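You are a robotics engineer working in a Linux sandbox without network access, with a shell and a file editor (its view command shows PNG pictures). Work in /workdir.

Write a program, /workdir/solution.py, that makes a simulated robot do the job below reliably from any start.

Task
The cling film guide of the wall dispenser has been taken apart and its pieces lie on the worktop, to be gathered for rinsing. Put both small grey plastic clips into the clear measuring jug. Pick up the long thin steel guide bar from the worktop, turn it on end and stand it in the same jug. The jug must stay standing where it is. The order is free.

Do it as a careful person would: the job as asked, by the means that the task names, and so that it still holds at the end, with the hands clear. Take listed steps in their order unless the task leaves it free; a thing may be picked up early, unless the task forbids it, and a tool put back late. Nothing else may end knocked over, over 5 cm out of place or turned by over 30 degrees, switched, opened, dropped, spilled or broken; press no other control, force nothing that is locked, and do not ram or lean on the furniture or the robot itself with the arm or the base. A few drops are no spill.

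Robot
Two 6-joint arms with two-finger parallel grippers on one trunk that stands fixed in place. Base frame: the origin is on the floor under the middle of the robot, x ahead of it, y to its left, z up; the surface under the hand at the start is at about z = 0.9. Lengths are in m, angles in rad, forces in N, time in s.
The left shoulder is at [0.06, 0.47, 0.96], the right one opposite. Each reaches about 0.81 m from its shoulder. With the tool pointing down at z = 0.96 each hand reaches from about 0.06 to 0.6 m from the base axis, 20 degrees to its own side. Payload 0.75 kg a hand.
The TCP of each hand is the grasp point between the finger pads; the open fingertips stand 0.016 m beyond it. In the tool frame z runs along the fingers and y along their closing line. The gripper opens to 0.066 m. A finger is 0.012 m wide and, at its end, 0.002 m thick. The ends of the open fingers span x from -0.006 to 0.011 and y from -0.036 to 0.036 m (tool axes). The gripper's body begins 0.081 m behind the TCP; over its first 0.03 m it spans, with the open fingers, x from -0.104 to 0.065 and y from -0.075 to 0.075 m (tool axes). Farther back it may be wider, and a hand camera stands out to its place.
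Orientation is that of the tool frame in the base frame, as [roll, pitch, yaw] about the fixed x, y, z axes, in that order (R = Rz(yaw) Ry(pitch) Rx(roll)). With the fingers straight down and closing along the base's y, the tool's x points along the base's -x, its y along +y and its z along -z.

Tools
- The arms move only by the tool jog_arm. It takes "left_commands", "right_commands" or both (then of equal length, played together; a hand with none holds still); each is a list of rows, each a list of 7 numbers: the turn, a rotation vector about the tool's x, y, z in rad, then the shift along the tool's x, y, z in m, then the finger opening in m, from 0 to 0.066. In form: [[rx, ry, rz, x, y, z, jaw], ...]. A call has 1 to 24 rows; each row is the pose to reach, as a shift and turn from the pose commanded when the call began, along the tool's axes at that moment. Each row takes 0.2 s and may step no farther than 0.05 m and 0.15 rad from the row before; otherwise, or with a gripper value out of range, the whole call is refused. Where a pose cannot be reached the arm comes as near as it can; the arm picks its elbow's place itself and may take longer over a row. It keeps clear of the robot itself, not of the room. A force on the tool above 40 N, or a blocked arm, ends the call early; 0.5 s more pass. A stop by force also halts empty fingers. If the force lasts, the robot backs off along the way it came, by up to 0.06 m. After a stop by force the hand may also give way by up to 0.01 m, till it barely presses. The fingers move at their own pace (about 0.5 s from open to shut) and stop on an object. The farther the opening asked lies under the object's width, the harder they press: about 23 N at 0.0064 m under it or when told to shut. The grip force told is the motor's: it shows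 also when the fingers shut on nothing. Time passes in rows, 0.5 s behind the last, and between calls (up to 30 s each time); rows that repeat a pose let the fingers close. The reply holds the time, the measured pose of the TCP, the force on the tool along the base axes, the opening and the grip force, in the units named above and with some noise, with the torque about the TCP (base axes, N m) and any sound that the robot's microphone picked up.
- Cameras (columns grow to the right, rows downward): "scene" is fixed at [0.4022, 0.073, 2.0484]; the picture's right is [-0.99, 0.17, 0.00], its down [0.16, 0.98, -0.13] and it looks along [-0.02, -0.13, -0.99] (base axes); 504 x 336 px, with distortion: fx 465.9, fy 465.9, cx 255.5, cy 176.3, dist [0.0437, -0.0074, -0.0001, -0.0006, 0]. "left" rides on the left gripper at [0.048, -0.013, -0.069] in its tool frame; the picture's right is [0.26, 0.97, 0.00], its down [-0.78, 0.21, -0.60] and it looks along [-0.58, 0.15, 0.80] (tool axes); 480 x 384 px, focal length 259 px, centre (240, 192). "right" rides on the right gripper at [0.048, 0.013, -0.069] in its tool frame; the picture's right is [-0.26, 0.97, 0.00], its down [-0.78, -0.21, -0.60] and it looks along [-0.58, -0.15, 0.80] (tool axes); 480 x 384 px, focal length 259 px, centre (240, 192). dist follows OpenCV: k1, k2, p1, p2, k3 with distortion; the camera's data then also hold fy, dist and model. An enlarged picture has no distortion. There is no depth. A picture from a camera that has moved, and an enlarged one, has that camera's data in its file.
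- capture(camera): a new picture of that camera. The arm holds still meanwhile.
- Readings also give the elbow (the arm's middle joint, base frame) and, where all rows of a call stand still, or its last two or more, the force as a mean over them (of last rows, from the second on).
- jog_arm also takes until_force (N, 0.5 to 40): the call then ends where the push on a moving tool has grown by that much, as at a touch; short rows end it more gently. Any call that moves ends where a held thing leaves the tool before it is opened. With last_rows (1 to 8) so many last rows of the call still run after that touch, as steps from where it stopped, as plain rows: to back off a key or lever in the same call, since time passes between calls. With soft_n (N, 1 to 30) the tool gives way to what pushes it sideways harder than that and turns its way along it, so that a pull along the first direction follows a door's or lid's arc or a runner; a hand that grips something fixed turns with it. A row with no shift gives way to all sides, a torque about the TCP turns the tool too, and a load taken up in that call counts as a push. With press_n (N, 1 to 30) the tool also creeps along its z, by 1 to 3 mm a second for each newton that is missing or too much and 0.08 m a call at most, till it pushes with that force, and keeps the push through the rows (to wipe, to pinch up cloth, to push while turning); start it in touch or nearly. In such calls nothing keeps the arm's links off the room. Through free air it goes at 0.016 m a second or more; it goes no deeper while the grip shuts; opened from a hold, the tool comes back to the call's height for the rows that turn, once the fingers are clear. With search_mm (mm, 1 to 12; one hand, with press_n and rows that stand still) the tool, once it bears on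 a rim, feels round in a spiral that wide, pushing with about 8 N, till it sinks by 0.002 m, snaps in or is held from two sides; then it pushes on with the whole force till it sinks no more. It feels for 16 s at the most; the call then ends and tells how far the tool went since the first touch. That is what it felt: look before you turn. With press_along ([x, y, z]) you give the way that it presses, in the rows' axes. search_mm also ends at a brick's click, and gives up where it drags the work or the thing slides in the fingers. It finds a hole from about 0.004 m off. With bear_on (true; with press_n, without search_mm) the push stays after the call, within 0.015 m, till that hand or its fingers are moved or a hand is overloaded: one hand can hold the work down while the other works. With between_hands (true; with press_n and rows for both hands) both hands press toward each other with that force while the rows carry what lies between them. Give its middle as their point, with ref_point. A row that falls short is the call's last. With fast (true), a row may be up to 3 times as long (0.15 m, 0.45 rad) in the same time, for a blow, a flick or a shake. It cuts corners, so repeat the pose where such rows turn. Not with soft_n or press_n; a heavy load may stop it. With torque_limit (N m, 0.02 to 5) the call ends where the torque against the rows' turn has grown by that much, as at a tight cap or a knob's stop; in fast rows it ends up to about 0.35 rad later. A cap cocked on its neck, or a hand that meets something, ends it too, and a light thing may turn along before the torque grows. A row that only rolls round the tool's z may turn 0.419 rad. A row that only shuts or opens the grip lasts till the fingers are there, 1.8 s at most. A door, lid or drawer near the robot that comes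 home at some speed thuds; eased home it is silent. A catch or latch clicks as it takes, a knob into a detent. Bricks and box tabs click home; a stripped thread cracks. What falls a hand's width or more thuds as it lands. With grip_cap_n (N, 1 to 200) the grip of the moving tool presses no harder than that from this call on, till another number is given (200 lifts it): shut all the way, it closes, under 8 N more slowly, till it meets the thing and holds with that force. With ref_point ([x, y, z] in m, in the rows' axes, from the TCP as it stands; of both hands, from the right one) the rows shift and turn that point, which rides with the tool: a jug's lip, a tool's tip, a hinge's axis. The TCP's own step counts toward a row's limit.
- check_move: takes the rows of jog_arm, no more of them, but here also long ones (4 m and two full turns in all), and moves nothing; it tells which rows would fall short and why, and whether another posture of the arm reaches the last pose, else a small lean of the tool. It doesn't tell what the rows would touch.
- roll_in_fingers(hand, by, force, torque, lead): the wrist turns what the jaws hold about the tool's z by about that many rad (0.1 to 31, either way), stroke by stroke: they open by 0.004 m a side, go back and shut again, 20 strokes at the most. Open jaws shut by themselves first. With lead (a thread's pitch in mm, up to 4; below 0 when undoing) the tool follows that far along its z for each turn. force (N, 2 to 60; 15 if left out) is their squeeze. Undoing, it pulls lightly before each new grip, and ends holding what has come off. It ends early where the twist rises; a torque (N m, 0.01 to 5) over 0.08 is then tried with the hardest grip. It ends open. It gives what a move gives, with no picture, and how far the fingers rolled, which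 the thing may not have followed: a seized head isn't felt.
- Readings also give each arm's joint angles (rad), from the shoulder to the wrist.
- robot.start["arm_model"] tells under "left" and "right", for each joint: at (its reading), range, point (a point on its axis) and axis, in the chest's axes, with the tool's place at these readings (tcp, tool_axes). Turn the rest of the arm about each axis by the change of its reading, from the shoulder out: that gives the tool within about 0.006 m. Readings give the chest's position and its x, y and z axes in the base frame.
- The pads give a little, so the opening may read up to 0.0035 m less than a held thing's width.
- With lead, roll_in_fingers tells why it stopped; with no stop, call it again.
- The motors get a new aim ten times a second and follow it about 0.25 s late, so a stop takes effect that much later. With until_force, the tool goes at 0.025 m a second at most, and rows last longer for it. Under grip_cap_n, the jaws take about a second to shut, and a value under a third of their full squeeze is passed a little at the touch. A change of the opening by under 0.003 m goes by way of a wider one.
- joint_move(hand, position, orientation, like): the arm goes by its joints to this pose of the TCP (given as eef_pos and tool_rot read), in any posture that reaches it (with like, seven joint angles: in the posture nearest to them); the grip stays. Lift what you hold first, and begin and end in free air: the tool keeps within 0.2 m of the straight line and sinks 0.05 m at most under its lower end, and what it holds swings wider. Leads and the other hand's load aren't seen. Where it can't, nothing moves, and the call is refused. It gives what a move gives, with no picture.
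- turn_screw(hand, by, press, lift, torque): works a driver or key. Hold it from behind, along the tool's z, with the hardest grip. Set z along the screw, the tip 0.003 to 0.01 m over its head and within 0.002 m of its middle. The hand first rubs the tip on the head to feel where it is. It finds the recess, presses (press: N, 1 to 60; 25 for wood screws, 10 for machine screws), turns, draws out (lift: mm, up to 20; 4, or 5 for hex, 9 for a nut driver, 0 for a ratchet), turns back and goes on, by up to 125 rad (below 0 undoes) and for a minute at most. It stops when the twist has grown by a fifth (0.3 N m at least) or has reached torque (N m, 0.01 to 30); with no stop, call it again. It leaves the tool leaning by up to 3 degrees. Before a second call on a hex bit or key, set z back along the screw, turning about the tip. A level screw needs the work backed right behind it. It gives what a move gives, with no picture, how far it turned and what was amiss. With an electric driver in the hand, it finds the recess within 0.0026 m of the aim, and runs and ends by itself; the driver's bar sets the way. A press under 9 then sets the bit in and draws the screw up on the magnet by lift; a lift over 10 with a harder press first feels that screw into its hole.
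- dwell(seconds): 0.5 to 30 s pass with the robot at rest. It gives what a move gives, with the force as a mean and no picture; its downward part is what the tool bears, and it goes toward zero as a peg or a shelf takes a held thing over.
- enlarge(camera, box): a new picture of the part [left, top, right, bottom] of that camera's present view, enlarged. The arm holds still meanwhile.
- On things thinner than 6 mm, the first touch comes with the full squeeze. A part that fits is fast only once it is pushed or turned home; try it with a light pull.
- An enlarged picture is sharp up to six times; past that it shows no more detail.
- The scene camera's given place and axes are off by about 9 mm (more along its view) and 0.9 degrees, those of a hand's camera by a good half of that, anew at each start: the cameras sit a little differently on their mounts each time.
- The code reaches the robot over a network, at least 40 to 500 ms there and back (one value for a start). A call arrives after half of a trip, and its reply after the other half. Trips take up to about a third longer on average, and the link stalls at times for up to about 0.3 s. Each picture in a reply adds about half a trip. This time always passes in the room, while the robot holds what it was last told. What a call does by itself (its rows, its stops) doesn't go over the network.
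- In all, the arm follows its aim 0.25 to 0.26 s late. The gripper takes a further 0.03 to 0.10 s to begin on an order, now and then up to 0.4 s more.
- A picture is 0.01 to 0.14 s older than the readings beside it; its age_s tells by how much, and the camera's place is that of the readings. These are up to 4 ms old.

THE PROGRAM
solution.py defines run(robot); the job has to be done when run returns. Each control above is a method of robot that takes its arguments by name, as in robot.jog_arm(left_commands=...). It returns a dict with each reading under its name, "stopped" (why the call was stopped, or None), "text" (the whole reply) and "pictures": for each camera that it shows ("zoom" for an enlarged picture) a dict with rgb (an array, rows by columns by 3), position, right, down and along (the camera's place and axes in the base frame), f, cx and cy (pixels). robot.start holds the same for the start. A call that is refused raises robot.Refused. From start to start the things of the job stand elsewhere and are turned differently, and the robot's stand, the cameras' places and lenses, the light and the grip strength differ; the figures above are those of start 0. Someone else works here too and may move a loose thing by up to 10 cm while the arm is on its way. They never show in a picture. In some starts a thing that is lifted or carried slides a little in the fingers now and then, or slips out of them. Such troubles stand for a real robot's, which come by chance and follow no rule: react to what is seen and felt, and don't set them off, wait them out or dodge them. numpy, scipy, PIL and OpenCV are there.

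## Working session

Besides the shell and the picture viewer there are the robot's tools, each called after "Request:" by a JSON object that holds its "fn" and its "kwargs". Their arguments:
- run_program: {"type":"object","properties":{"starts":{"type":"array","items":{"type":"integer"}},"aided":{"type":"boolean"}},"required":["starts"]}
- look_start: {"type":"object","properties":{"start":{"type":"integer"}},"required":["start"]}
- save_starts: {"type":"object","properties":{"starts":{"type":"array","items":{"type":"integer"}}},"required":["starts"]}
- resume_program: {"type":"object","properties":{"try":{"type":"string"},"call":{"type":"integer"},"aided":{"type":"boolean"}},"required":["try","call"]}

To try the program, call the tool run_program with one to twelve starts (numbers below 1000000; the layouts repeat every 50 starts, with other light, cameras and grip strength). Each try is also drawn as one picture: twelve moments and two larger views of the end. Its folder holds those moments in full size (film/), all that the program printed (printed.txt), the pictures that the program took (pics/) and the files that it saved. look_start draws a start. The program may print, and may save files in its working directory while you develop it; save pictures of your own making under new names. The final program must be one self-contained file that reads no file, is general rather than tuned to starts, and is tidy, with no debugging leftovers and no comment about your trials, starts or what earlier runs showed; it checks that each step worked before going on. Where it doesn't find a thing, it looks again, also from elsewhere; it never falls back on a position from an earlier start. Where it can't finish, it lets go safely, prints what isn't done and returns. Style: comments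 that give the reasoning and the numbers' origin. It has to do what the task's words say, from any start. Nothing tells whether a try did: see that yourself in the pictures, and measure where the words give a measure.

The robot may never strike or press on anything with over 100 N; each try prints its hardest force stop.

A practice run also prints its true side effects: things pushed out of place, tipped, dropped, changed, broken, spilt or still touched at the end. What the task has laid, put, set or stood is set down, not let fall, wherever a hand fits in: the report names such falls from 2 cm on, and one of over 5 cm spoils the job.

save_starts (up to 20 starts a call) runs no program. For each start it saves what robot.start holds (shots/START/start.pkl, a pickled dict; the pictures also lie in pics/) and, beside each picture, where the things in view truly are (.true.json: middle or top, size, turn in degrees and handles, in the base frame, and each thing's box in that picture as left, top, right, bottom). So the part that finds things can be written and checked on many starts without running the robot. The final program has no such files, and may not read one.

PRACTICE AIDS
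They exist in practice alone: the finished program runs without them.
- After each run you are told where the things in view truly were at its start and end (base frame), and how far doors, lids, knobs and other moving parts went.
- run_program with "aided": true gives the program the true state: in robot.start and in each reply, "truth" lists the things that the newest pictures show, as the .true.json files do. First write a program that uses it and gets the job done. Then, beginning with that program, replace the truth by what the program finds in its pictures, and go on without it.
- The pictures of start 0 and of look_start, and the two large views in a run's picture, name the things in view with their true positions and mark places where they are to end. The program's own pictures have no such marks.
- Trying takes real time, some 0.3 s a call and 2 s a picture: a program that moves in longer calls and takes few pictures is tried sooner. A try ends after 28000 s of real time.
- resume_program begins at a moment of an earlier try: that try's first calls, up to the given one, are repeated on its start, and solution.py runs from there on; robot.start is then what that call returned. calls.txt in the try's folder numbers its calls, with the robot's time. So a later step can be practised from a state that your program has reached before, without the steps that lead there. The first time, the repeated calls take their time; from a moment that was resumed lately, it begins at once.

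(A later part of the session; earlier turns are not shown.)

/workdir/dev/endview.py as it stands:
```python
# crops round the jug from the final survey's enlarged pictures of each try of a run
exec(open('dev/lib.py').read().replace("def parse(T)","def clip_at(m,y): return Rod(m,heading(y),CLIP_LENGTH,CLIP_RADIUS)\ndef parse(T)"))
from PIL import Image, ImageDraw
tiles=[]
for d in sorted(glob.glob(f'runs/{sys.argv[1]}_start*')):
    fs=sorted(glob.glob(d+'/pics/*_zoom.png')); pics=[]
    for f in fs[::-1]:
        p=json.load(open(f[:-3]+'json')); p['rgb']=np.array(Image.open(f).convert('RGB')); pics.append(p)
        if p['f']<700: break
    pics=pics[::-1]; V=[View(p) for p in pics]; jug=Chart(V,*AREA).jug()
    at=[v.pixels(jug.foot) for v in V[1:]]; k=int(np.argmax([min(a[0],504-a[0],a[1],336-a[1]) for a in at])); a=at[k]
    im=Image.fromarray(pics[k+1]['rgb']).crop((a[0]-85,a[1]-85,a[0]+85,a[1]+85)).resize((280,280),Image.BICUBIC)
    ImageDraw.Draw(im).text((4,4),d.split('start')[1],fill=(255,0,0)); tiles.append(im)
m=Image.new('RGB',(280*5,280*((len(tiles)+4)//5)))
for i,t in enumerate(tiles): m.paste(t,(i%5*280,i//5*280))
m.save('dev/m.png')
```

Request:
{"fn": "run_program", "kwargs": {"starts": [1020,1021,1022,1023,1024,1025,1026,1027,1028,1029]}}

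```text
start 1020: the program ran to its end; ended at 211 s after 171 calls; force stops 0; side effects: none; picture: runs/030_start1020/film.png
truly, at the start (base frame, m): film clip middle [0.316, -0.014, 0.907], turned -132.0 degrees; measuring jug middle [0.513, 0.04, 0.972], turned 96.0 degrees; film clip middle [0.352, 0.018, 0.907], turned -103.0 degrees; guide bar middle [0.41, 0.01, 0.907], turned -90.0 degrees; lid middle [0.64, 0.5, 0.959], turned -84.0 degrees; food box middle [0.64, 0.5, 0.93], turned -84.0 degrees; bread roll middle [0.64, 0.32, 0.923]; tomato middle [0.68, -0.51, 0.931], turned -90.0 degrees
truly, at the end (base frame, m): film clip middle [0.518, -0.006, 0.91], turned -62.0 degrees; measuring jug middle [0.512, 0.04, 0.972], turned 96.0 degrees; film clip middle [0.498, 0.048, 0.911], turned -175.0 degrees; guide bar middle [0.46, 0.007, 1.058], turned -157.0 degrees; lid middle [0.64, 0.5, 0.959], turned -84.0 degrees; food box middle [0.64, 0.5, 0.93], turned -84.0 degrees; bread roll middle [0.64, 0.32, 0.923]; tomato middle [0.68, -0.51, 0.931], turned -90.0 degrees; side plate middle [0.67, -0.52, 0.91], turned -70.0 degrees
truly, parts that move: film clip's sprung half turns from -6 (shut) to 28 (open) degrees: -6 at the start, -6 to -6 on the way, -6 at the end; film clip's sprung half turns from -6 (shut) to 28 (open) degrees: -6 at the start, -6 to -6 on the way, -6 at the end; top right kitchen unit drawer slides from 0 (shut) to 575 (open) mm: 0 at the start, 0 to 0 on the way, 0 at the end; film clip's sprung half turns from -6 (shut) to 28 (open) degrees: -6 at the start, -6 to -6 on the way, -6 at the end; second right kitchen unit drawer slides from 0 (shut) to 575 (open) mm: 0 at the start, 0 to 0 on the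 way, 0 at the end; film clip's sprung half turns from -6 (shut) to 28 (open) degrees: -6.1 at the start, -6.1 to -6.1 on the way, -6.1 at the end; film clip's sprung half turns from -6 (shut) to 28 (open) degrees: -6.1 at the start, -6.1 to -6.1 on the way, -6.1 at the end; film clip's sprung half turns from -6 (shut) to 28 (open) degrees: -6.1 at the start, -6.1 to -6.1 on the way, -6.1 at the end
setback: the right hand does not find the thing where it lay
done: both clips and the bar are in the jug

start 1021: the program ran to its end; ended at 211 s after 207 calls; force stops 0; side effects: none; picture: runs/030_start1021/film.png
truly, at the start (base frame, m): film clip middle [0.31, -0.012, 0.907], turned -54.0 degrees; measuring jug middle [0.583, -0.002, 0.972], turned -172.0 degrees; film clip middle [0.392, -0.265, 0.907], turned -164.0 degrees; guide bar middle [0.415, -0.002, 0.907], turned 106.0 degrees; film clip's sprung half middle [0.39, -0.256, 0.908], turned to -6.0 degrees (shut -6.0, open 28.0); lid middle [0.64, 0.45, 0.959], turned -84.0 degrees; food box middle [0.64, 0.45, 0.93], turned -84.0 degrees; cherry tomato middle [0.644, -0.341, 0.922], turned -10.0 degrees; cherry tomato middle [0.66, -0.368, 0.922], turned -90.0 degrees; cereal bowl middle [0.66, -0.35, 0.934], turned -90.0 degrees
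truly, at the end (base frame, m): film clip middle [0.58, 0.012, 0.915], turned -133.0 degrees; measuring jug middle [0.583, -0.002, 0.972], turned -172.0 degrees; film clip middle [0.6, -0.024, 0.912], turned -75.0 degrees; guide bar middle [0.554, 0.037, 1.058], turned 139.0 degrees; lid middle [0.64, 0.45, 0.959], turned -84.0 degrees; food box middle [0.64, 0.45, 0.93], turned -84.0 degrees; cherry tomato middle [0.644, -0.341, 0.922], turned -10.0 degrees; cherry tomato middle [0.66, -0.368, 0.922], turned -90.0 degrees; cereal bowl middle [0.66, -0.35, 0.934], turned -90.0 degrees
truly, parts that move: film clip's sprung half turns from -6 (shut) to 28 (open) degrees: -6 at the start, -6 to -6 on the way, -6 at the end; film clip's sprung half turns from -6 (shut) to 28 (open) degrees: -6 at the start, -6 to -6 on the way, -6 at the end; film clip's sprung half turns from -6 (shut) to 28 (open) degrees: -6 at the start, -6.1 to -6 on the way, -6.1 at the end; top right kitchen unit drawer slides from 0 (shut) to 575 (open) mm: 0 at the start, 0 to 0 on the way, 0 at the end; second right kitchen unit drawer slides from 0 (shut) to 575 (open) mm: 0 at the start, 0 to 0 on the way, 0 at the end; film clip's sprung half turns from -6 (shut) to 28 (open) degrees: -6.1 at the start, -6.1 to -6.1 on the way, -6.1 at the end; film clip's sprung half turns from -6 (shut) to 28 (open) degrees: -6.1 at the start, -6.1 to -6.1 on the way, -6.1 at the end; film clip's sprung half turns from -6 (shut) to 28 (open) degrees: -6.1 at the start, -6.1 to -6.1 on the way, -6.1 at the end
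setback: the thing lies just out of the left arm's reach
setback: the hand and the scene camera disagree about a clip's place
done: both clips and the bar are in the jug

start 1022: the program ran to its end; ended at 239 s after 175 calls; force stops 0; side effects: none; picture: runs/030_start1022/film.png
truly, at the start (base frame, m): film clip middle [0.31, 0.109, 0.907], turned -149.0 degrees; measuring jug middle [0.551, 0.06, 0.972], turned -133.0 degrees; film clip middle [0.367, -0.181, 0.907], turned 8.0 degrees; guide bar middle [0.41, -0.04, 0.907], turned -90.0 degrees; film clip's sprung half middle [0.368, -0.19, 0.908], turned to -6.0 degrees (shut -6.0, open 28.0); lid middle [0.64, 0.45, 0.959], turned -84.0 degrees; food box middle [0.64, 0.45, 0.93], turned -84.0 degrees; film clip's sprung half middle [0.305, 0.117, 0.908], turned to -6.0 degrees (shut -6.0, open 28.0); cherry tomato middle [0.644, -0.341, 0.922], turned -10.0 degrees; cherry tomato middle [0.66, -0.368, 0.922], turned -90.0 degrees; cereal bowl middle [0.66, -0.35, 0.934], turned -90.0 degrees
truly, at the end (base frame, m): film clip middle [0.541, 0.091, 0.911], turned -147.0 degrees; measuring jug middle [0.552, 0.061, 0.972], turned -133.0 degrees; film clip middle [0.542, 0.071, 0.91], turned -179.0 degrees; guide bar middle [0.521, 0.032, 1.058], turned -135.0 degrees; lid middle [0.64, 0.45, 0.959], turned -84.0 degrees; cherry tomato middle [0.644, -0.341, 0.922], turned -10.0 degrees
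truly, parts that move: film clip's sprung half turns from -6 (shut) to 28 (open) degrees: -6 at the start, -6 to -6 on the way, -6 at the end; film clip's sprung half turns from -6 (shut) to 28 (open) degrees: -6 at the start, -6.1 to -6 on the way, -6.1 at the end; top left kitchen unit drawer slides from 0 (shut) to 575 (open) mm: 0 at the start, 0 to 0 on the way, 0 at the end; film clip's sprung half turns from -6 (shut) to 28 (open) degrees: -6.1 at the start, -6.1 to -6.1 on the way, -6.1 at the end; film clip's sprung half turns from -6 (shut) to 28 (open) degrees: -6.1 at the start, -6.1 to -6.1 on the way, -6.1 at the end; film clip's sprung half turns from -6 (shut) to 28 (open) degrees: -6.1 at the start, -6.1 to -6.1 on the way, -6.1 at the end; film clip's sprung half turns from -6 (shut) to 28 (open) degrees: -6.1 at the start, -6.1 to -6.1 on the way, -6.1 at the end; film clip's sprung half turns from -6 (shut) to 28 (open) degrees: -6.1 at the start, -6.1 to -6.1 on the way, -6.1 at the end
done: both clips and the bar are in the jug

start 1023: the program ran to its end; ended at 225 s after 150 calls; force stops 0; side effects: none; picture: runs/030_start1023/film.png
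truly, at the start (base frame, m): film clip middle [0.253, 0.203, 0.907], turned -3.0 degrees; measuring jug middle [0.492, 0.096, 0.972], turned -126.0 degrees; film clip middle [0.309, -0.06, 0.907], turned -58.0 degrees; guide bar middle [0.372, 0.049, 0.907], turned -90.0 degrees; lid middle [0.59, 0.5, 0.959], turned -84.0 degrees; food box middle [0.59, 0.5, 0.93], turned -84.0 degrees; film clip's sprung half middle [0.253, 0.194, 0.908], turned to -6.0 degrees (shut -6.0, open 28.0); bread roll middle [0.59, 0.32, 0.923]; tomato middle [0.63, -0.51, 0.931], turned -90.0 degrees; side plate middle [0.62, -0.52, 0.91], turned -70.0 degrees; cherry tomato middle [0.594, -0.291, 0.922], turned -10.0 degrees; cherry tomato middle [0.61, -0.318, 0.922], turned -90.0 degrees; cereal bowl middle [0.61, -0.3, 0.934], turned -90.0 degrees; cherry tomato middle [0.626, -0.291, 0.922], turned -50.0 degrees; top left kitchen unit drawer middle [0.521, 0.495, 0.777], slid to 0.0 (shut 0.0, open 0.575)
truly, at the end (base frame, m): measuring jug middle [0.492, 0.096, 0.972], turned -126.0 degrees; film clip middle [0.49, 0.144, 0.916], turned -164.0 degrees; guide bar middle [0.471, 0.059, 1.059], turned -130.0 degrees; lid middle [0.59, 0.5, 0.959], turned -84.0 degrees; food box middle [0.59, 0.5, 0.93], turned -84.0 degrees; bread roll middle [0.59, 0.32, 0.923]; tomato middle [0.63, -0.51, 0.931], turned -90.0 degrees; side plate middle [0.62, -0.52, 0.91], turned -70.0 degrees; cherry tomato middle [0.594, -0.291, 0.922], turned -10.0 degrees; cherry tomato middle [0.61, -0.318, 0.922], turned -90.0 degrees; cereal bowl middle [0.61, -0.3, 0.934], turned -90.0 degrees; top left kitchen unit drawer middle [0.521, 0.495, 0.777], slid to 0.0 (shut 0.0, open 0.575); film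 clip's sprung half middle [0.49, 0.144, 0.906], turned to -6.0 degrees (shut -6.0, open 28.0); cherry tomato middle [0.626, -0.291, 0.922], turned -50.0 degrees
truly, parts that move: film clip's sprung half turns from -6 (shut) to 28 (open) degrees: -6 at the start, -6 to -6 on the way, -6 at the end; top left kitchen unit drawer slides from 0 (shut) to 575 (open) mm: 0 at the start, 0 to 0 on the way, 0 at the end; film clip's sprung half turns from -6 (shut) to 28 (open) degrees: -6 at the start, -6.1 to -6 on the way, -6.1 at the end; film clip's sprung half turns from -6 (shut) to 28 (open) degrees: -6 at the start, -6 to -6 on the way, -6 at the end; top right kitchen unit drawer slides from 0 (shut) to 575 (open) mm: 0 at the start, 0 to 0 on the way, 0 at the end; film clip's sprung half turns from -6 (shut) to 28 (open) degrees: -6.1 at the start, -6.1 to -6.1 on the way, -6.1 at the end; film clip's sprung half turns from -6 (shut) to 28 (open) degrees: -6.1 at the start, -6.1 to -6.1 on the way, -6.1 at the end; film clip's sprung half turns from -6 (shut) to 28 (open) degrees: -6.1 at the start, -6.1 to -6.1 on the way, -6.1 at the end
done: both clips and the bar are in the jug

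start 1024: the program ran to its end; ended at 186 s after 150 calls; force stops 0; side effects: none; picture: runs/030_start1024/film.png
truly, at the start (base frame, m): film clip middle [0.259, 0.093, 0.907], turned -82.0 degrees; measuring jug middle [0.543, -0.067, 0.972], turned 23.0 degrees; film clip middle [0.265, -0.238, 0.907], turned 46.0 degrees; guide bar middle [0.367, 0.017, 0.907], turned -91.0 degrees; film clip's sprung half middle [0.272, -0.245, 0.908], turned to -6.0 degrees (shut -6.0, open 28.0); lid middle [0.59, 0.45, 0.959], turned -84.0 degrees; food box middle [0.59, 0.45, 0.93], turned -84.0 degrees; cherry tomato middle [0.594, -0.341, 0.922], turned -10.0 degrees; cherry tomato middle [0.61, -0.368, 0.922], turned -90.0 degrees; cereal bowl middle [0.61, -0.35, 0.934], turned -90.0 degrees; tomato middle [0.63, -0.56, 0.931], turned -90.0 degrees; side plate middle [0.62, -0.57, 0.91], turned -70.0 degrees; cherry tomato middle [0.626, -0.341, 0.922], turned -50.0 degrees; bread roll middle [0.59, 0.27, 0.923]
truly, at the end (base frame, m): film clip middle [0.518, -0.039, 0.91], turned -147.0 degrees; measuring jug middle [0.543, -0.067, 0.972], turned 23.0 degrees; film clip middle [0.536, -0.104, 0.908], turned 53.0 degrees; guide bar middle [0.47, -0.09, 1.055], turned -168.0 degrees; lid middle [0.59, 0.45, 0.959], turned -84.0 degrees; food box middle [0.59, 0.45, 0.93], turned -84.0 degrees; cherry tomato middle [0.594, -0.341, 0.922], turned -10.0 degrees; cherry tomato middle [0.61, -0.368, 0.922], turned -90.0 degrees; cereal bowl middle [0.61, -0.35, 0.934], turned -90.0 degrees; tomato middle [0.63, -0.56, 0.931], turned -90.0 degrees; side plate middle [0.62, -0.57, 0.91], turned -70.0 degrees; bread roll middle [0.59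, 0.27, 0.923]; cherry tomato middle [0.626, -0.341, 0.922], turned -50.0 degrees
truly, parts that move: film clip's sprung half turns from -6 (shut) to 28 (open) degrees: -6 at the start, -6 to -6 on the way, -6 at the end; film clip's sprung half turns from -6 (shut) to 28 (open) degrees: -6 at the start, -6 to -6 on the way, -6 at the end; film clip's sprung half turns from -6 (shut) to 28 (open) degrees: -6 at the start, -6 to -6 on the way, -6 at the end; top right kitchen unit drawer slides from 0 (shut) to 575 (open) mm: 0 at the start, 0 to 0 on the way, 0 at the end; second right kitchen unit drawer slides from 0 (shut) to 575 (open) mm: 0 at the start, 0 to 0 on the way, 0 at the end; film clip's sprung half turns from -6 (shut) to 28 (open) degrees: -6.1 at the start, -6.1 to -6.1 on the way, -6.1 at the end; film clip's sprung half turns from -6 (shut) to 28 (open) degrees: -6.1 at the start, -6.1 to -6.1 on the way, -6.1 at the end; film clip's sprung half turns from -6 (shut) to 28 (open) degrees: -6.1 at the start, -6.1 to -6.1 on the way, -6.1 at the end
setback: the right hand does not find the thing where it lay
done: both clips and the bar are in the jug

start 1025: the program ran to its end; ended at 189 s after 159 calls; force stops 0; side effects: none; picture: runs/030_start1025/film.png
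truly, at the start (base frame, m): film clip middle [0.322, 0.047, 0.907], turned 101.0 degrees; measuring jug middle [0.531, 0.016, 0.972], turned -160.0 degrees; film clip middle [0.304, -0.021, 0.907], turned 153.0 degrees; guide bar middle [0.41, 0.01, 0.907], turned -90.0 degrees; lid middle [0.64, 0.5, 0.959], turned -84.0 degrees; food box middle [0.64, 0.5, 0.93], turned -84.0 degrees; bread roll middle [0.64, 0.32, 0.923]; tomato middle [0.68, -0.51, 0.931], turned -90.0 degrees
truly, at the end (base frame, m): film clip middle [0.531, 0.029, 0.912], turned 165.0 degrees; measuring jug middle [0.531, 0.017, 0.972], turned -159.0 degrees; film clip middle [0.553, 0.06, 0.91], turned 168.0 degrees; guide bar middle [0.492, 0.044, 1.058], turned -21.0 degrees; lid middle [0.64, 0.5, 0.959], turned -84.0 degrees; food box middle [0.64, 0.5, 0.93], turned -84.0 degrees; bread roll middle [0.64, 0.32, 0.923]; tomato middle [0.68, -0.51, 0.931], turned -90.0 degrees; side plate middle [0.67, -0.52, 0.91], turned -70.0 degrees
truly, parts that move: film clip's sprung half turns from -6 (shut) to 28 (open) degrees: -6 at the start, -6 to -6 on the way, -6 at the end; film clip's sprung half turns from -6 (shut) to 28 (open) degrees: -6 at the start, -6 to -6 on the way, -6 at the end; film clip's sprung half turns from -6 (shut) to 28 (open) degrees: -6.1 at the start, -6.1 to -6.1 on the way, -6.1 at the end; film clip's sprung half turns from -6 (shut) to 28 (open) degrees: -6.1 at the start, -6.1 to -6.1 on the way, -6.1 at the end; film clip's sprung half turns from -6 (shut) to 28 (open) degrees: -6.1 at the start, -6.1 to -6.1 on the way, -6.1 at the end; film clip's sprung half turns from -6 (shut) to 28 (open) degrees: -6.1 at the start, -6.1 to -6.1 on the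 way, -6.1 at the end; film clip's sprung half turns from -6 (shut) to 28 (open) degrees: -6.1 at the start, -6.1 to -6.1 on the way, -6.1 at the end; film clip's sprung half turns from -6 (shut) to 28 (open) degrees: -6.1 at the start, -6.1 to -6.1 on the way, -6.1 at the end
setback: the right hand does not find the thing where it lay
done: both clips and the bar are in the jug

start 1026: the program ran to its end; ended at 252 s after 168 calls; force stops 0; side effects: none; picture: runs/030_start1026/film.png
truly, at the start (base frame, m): film clip middle [0.291, 0.025, 0.907], turned 25.0 degrees; measuring jug middle [0.582, -0.049, 0.972], turned 82.0 degrees; film clip middle [0.33, -0.161, 0.907], turned 125.0 degrees; guide bar middle [0.437, -0.058, 0.907], turned 76.0 degrees; lid middle [0.64, 0.45, 0.959], turned -84.0 degrees; film clip's sprung half middle [0.338, -0.155, 0.908], turned to -6.0 degrees (shut -6.0, open 28.0); food box middle [0.64, 0.45, 0.93], turned -84.0 degrees; cherry tomato middle [0.644, -0.341, 0.922], turned -10.0 degrees; cherry tomato middle [0.66, -0.368, 0.922], turned -90.0 degrees; cereal bowl middle [0.66, -0.35, 0.934], turned -90.0 degrees
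truly, at the end (base frame, m): film clip middle [0.597, -0.029, 0.915], turned 152.0 degrees; measuring jug middle [0.58, -0.049, 0.972], turned 83.0 degrees; film clip middle [0.555, -0.051, 0.912], turned 63.0 degrees; guide bar middle [0.524, -0.079, 1.058], turned 14.0 degrees; lid middle [0.64, 0.45, 0.959], turned -84.0 degrees; food box middle [0.64, 0.45, 0.93], turned -84.0 degrees; cherry tomato middle [0.644, -0.341, 0.922], turned -10.0 degrees
truly, parts that move: film clip's sprung half turns from -6 (shut) to 28 (open) degrees: -6 at the start, -6 to -6 on the way, -6 at the end; film clip's sprung half turns from -6 (shut) to 28 (open) degrees: -6 at the start, -6 to -6 on the way, -6 at the end; film clip's sprung half turns from -6 (shut) to 28 (open) degrees: -6 at the start, -6 to -6 on the way, -6 at the end; film clip's sprung half turns from -6 (shut) to 28 (open) degrees: -6.1 at the start, -6.1 to -6.1 on the way, -6.1 at the end; film clip's sprung half turns from -6 (shut) to 28 (open) degrees: -6.1 at the start, -6.1 to -6.1 on the way, -6.1 at the end; film clip's sprung half turns from -6 (shut) to 28 (open) degrees: -6.1 at the start, -6.1 to -6.1 on the way, -6.1 at the end; film clip's sprung half turns from -6 (shut) to 28 (open) degrees: -6.1 at the start, -6.1 to -6.1 on the way, -6.1 at the end; film clip's sprung half turns from -6 (shut) to 28 (open) degrees: -6.1 at the start, -6.1 to -6.1 on the way, -6.1 at the end
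setback: the hand and the scene camera disagree about a clip's place
done: both clips and the bar are in the jug

start 1027: the program ran to its end; ended at 209 s after 170 calls; force stops 0; side effects: none; picture: runs/030_start1027/film.png
truly, at the start (base frame, m): film clip middle [0.273, -0.093, 0.907], turned -27.0 degrees; measuring jug middle [0.54, -0.131, 0.972], turned -34.0 degrees; film clip middle [0.295, 0.0, 0.907], turned -37.0 degrees; guide bar middle [0.356, -0.119, 0.907], turned -85.0 degrees; lid middle [0.59, 0.45, 0.959], turned -84.0 degrees; food box middle [0.59, 0.45, 0.93], turned -84.0 degrees; cherry tomato middle [0.594, -0.341, 0.922], turned -10.0 degrees; cherry tomato middle [0.61, -0.368, 0.922], turned -90.0 degrees; cereal bowl middle [0.61, -0.35, 0.934], turned -90.0 degrees; tomato middle [0.63, -0.56, 0.931], turned -90.0 degrees; side plate middle [0.62, -0.57, 0.91], turned -70.0 degrees; cherry tomato middle [0.626, -0.341, 0.922], turned -50.0 degrees; bread roll middle [0.59, 0.27, 0.923]; film clip's sprung half middle [0.269, -0.101, 0.908], turned to -6.0 degrees (shut -6.0, open 28.0)
truly, at the end (base frame, m): film clip middle [0.547, -0.148, 0.912], turned 56.0 degrees; measuring jug middle [0.54, -0.132, 0.972], turned -34.0 degrees; film clip middle [0.52, -0.102, 0.912], turned -145.0 degrees; guide bar middle [0.473, -0.139, 1.058], turned -165.0 degrees; lid middle [0.59, 0.45, 0.959], turned -84.0 degrees; food box middle [0.59, 0.45, 0.93], turned -84.0 degrees; cherry tomato middle [0.594, -0.341, 0.922], turned -10.0 degrees; cherry tomato middle [0.61, -0.368, 0.922], turned -90.0 degrees; cereal bowl middle [0.61, -0.35, 0.934], turned -90.0 degrees; tomato middle [0.63, -0.56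, 0.931], turned -90.0 degrees; side plate middle [0.62, -0.57, 0.91], turned -70.0 degrees; bread roll middle [0.59, 0.27, 0.923]; cherry tomato middle [0.626, -0.341, 0.922], turned -50.0 degrees
truly, parts that move: film clip's sprung half turns from -6 (shut) to 28 (open) degrees: -6 at the start, -6 to -6 on the way, -6 at the end; film clip's sprung half turns from -6 (shut) to 28 (open) degrees: -6 at the start, -6 to -6 on the way, -6 at the end; film clip's sprung half turns from -6 (shut) to 28 (open) degrees: -6 at the start, -6 to -6 on the way, -6 at the end; film clip's sprung half turns from -6 (shut) to 28 (open) degrees: -6 at the start, -6 to -6 on the way, -6 at the end; film clip's sprung half turns from -6 (shut) to 28 (open) degrees: -6 at the start, -6 to -6 on the way, -6 at the end; film clip's sprung half turns from -6 (shut) to 28 (open) degrees: -6.1 at the start, -6.1 to -6.1 on the way, -6.1 at the end; film clip's sprung half turns from -6 (shut) to 28 (open) degrees: -6.1 at the start, -6.1 to -6.1 on the way, -6.1 at the end; film clip's sprung half turns from -6 (shut) to 28 (open) degrees: -6.1 at the start, -6.1 to -6.1 on the way, -6.1 at the end
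setback: the right hand does not find the thing where it lay
done: both clips and the bar are in the jug

start 1028: the program ran to its end; ended at 254 s after 178 calls; force stops 0; side effects: none; picture: runs/030_start1028/film.png
truly, at the start (base frame, m): film clip middle [0.293, 0.16, 0.907], turned -148.0 degrees; measuring jug middle [0.547, 0.021, 0.972], turned -32.0 degrees; film clip middle [0.266, -0.088, 0.907], turned -166.0 degrees; guide bar middle [0.372, -0.018, 0.907], turned -85.0 degrees; lid middle [0.59, 0.5, 0.959], turned -84.0 degrees; food box middle [0.59, 0.5, 0.93], turned -84.0 degrees; film clip's sprung half middle [0.288, 0.168, 0.908], turned to -6.0 degrees (shut -6.0, open 28.0); bread roll middle [0.59, 0.32, 0.923]; tomato middle [0.63, -0.51, 0.931], turned -90.0 degrees; side plate middle [0.62, -0.52, 0.91], turned -70.0 degrees; cherry tomato middle [0.594, -0.291, 0.922], turned -10.0 degrees; cherry tomato middle [0.61, -0.318, 0.922], turned -90.0 degrees; cereal bowl middle [0.61, -0.3, 0.934], turned -90.0 degrees; top left kitchen unit drawer middle [0.521, 0.495, 0.777], slid to 0.0 (shut 0.0, open 0.575); cherry tomato middle [0.626, -0.291, 0.922], turned -50.0 degrees
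truly, at the end (base frame, m): measuring jug middle [0.547, 0.022, 0.972], turned -32.0 degrees; guide bar middle [0.495, 0.074, 1.056], turned -52.0 degrees; lid middle [0.59, 0.5, 0.959], turned -84.0 degrees; food box middle [0.59, 0.5, 0.93], turned -84.0 degrees; tomato middle [0.63, -0.51, 0.931], turned -90.0 degrees; side plate middle [0.62, -0.52, 0.91], turned -70.0 degrees; bread roll middle [0.59, 0.32, 0.923]; cherry tomato middle [0.594, -0.291, 0.922], turned -10.0 degrees; cherry tomato middle [0.61, -0.318, 0.922], turned -90.0 degrees; cereal bowl middle [0.61, -0.3, 0.934], turned -90.0 degrees; cherry tomato middle [0.626, -0.291, 0.922], turned -50.0 degrees; top left kitchen unit drawer middle [0.521, 0.495, 0.777], slid to 0.0 (shut 0.0, open 0.575)
truly, parts that move: film clip's sprung half turns from -6 (shut) to 28 (open) degrees: -6 at the start, -6 to -6 on the way, -6 at the end; top left kitchen unit drawer slides from 0 (shut) to 575 (open) mm: 0 at the start, 0 to 0 on the way, 0 at the end; film clip's sprung half turns from -6 (shut) to 28 (open) degrees: -6 at the start, -6 to -6 on the way, -6 at the end; film clip's sprung half turns from -6 (shut) to 28 (open) degrees: -6 at the start, -6 to -6 on the way, -6 at the end; top right kitchen unit drawer slides from 0 (shut) to 575 (open) mm: 0 at the start, 0 to 0 on the way, 0 at the end; second right kitchen unit drawer slides from 0 (shut) to 575 (open) mm: 0 at the start, 0 to 0 on the way, 0 at the end; film clip's sprung half turns from -6 (shut) to 28 (open) degrees: -6.1 at the start, -6.1 to -6.1 on the way, -6.1 at the end; film clip's sprung half turns from -6 (shut) to 28 (open) degrees: -6.1 at the start, -6.1 to -6.1 on the way, -6.1 at the end
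setback: the hand and the scene camera disagree about a clip's place
done: both clips and the bar are in the jug

start 1029: the program ran to its end; ended at 187 s after 155 calls; force stops 0; side effects: none; picture: runs/030_start1029/film.png
truly, at the start (base frame, m): film clip middle [0.308, 0.085, 0.907], turned 144.0 degrees; measuring jug middle [0.485, -0.024, 0.972], turned -56.0 degrees; film clip middle [0.399, -0.199, 0.907], turned -139.0 degrees; guide bar middle [0.36, -0.04, 0.907], turned -90.0 degrees; lid middle [0.59, 0.45, 0.959], turned -84.0 degrees; food box middle [0.59, 0.45, 0.93], turned -84.0 degrees; film clip's sprung half middle [0.392, -0.192, 0.908], turned to -6.0 degrees (shut -6.0, open 28.0); cherry tomato middle [0.594, -0.341, 0.922], turned -10.0 degrees; cherry tomato middle [0.61, -0.368, 0.922], turned -90.0 degrees; cereal bowl middle [0.61, -0.35, 0.934], turned -90.0 degrees; tomato middle [0.63, -0.56, 0.931], turned -90.0 degrees; side plate middle [0.62, -0.57, 0.91], turned -70.0 degrees; bread roll middle [0.59, 0.27, 0.923]; cherry tomato middle [0.626, -0.341, 0.922], turned -50.0 degrees
truly, at the end (base frame, m): film clip middle [0.483, -0.032, 0.911], turned 49.0 degrees; measuring jug middle [0.484, -0.025, 0.972], turned -57.0 degrees; film clip middle [0.461, -0.024, 0.91], turned 74.0 degrees; guide bar middle [0.427, -0.042, 1.059], turned -154.0 degrees; cherry tomato middle [0.594, -0.341, 0.922], turned -10.0 degrees; cherry tomato middle [0.61, -0.368, 0.922], turned -90.0 degrees; cereal bowl middle [0.61, -0.35, 0.934], turned -90.0 degrees; tomato middle [0.63, -0.56, 0.931], turned -90.0 degrees; side plate middle [0.62, -0.57, 0.91], turned -70.0 degrees; bread roll middle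 [0.59, 0.27, 0.923]; cherry tomato middle [0.626, -0.341, 0.922], turned -50.0 degrees
truly, parts that move: film clip's sprung half turns from -6 (shut) to 28 (open) degrees: -6 at the start, -6 to -6 on the way, -6 at the end; film clip's sprung half turns from -6 (shut) to 28 (open) degrees: -6 at the start, -6 to -6 on the way, -6 at the end; film clip's sprung half turns from -6 (shut) to 28 (open) degrees: -6 at the start, -6 to -6 on the way, -6 at the end; film clip's sprung half turns from -6 (shut) to 28 (open) degrees: -6.1 at the start, -6.1 to -6.1 on the way, -6.1 at the end; film clip's sprung half turns from -6 (shut) to 28 (open) degrees: -6.1 at the start, -6.1 to -6.1 on the way, -6.1 at the end; film clip's sprung half turns from -6 (shut) to 28 (open) degrees: -6.1 at the start, -6.1 to -6.1 on the way, -6.1 at the end; film clip's sprung half turns from -6 (shut) to 28 (open) degrees: -6.1 at the start, -6.1 to -6.1 on the way, -6.1 at the end; film clip's sprung half turns from -6 (shut) to 28 (open) degrees: -6.1 at the start, -6.1 to -6.1 on the way, -6.1 at the end
done: both clips and the bar are in the jug
```

```bash
cd /workdir; python dev/endview.py 030
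```

```text
(no output)
```

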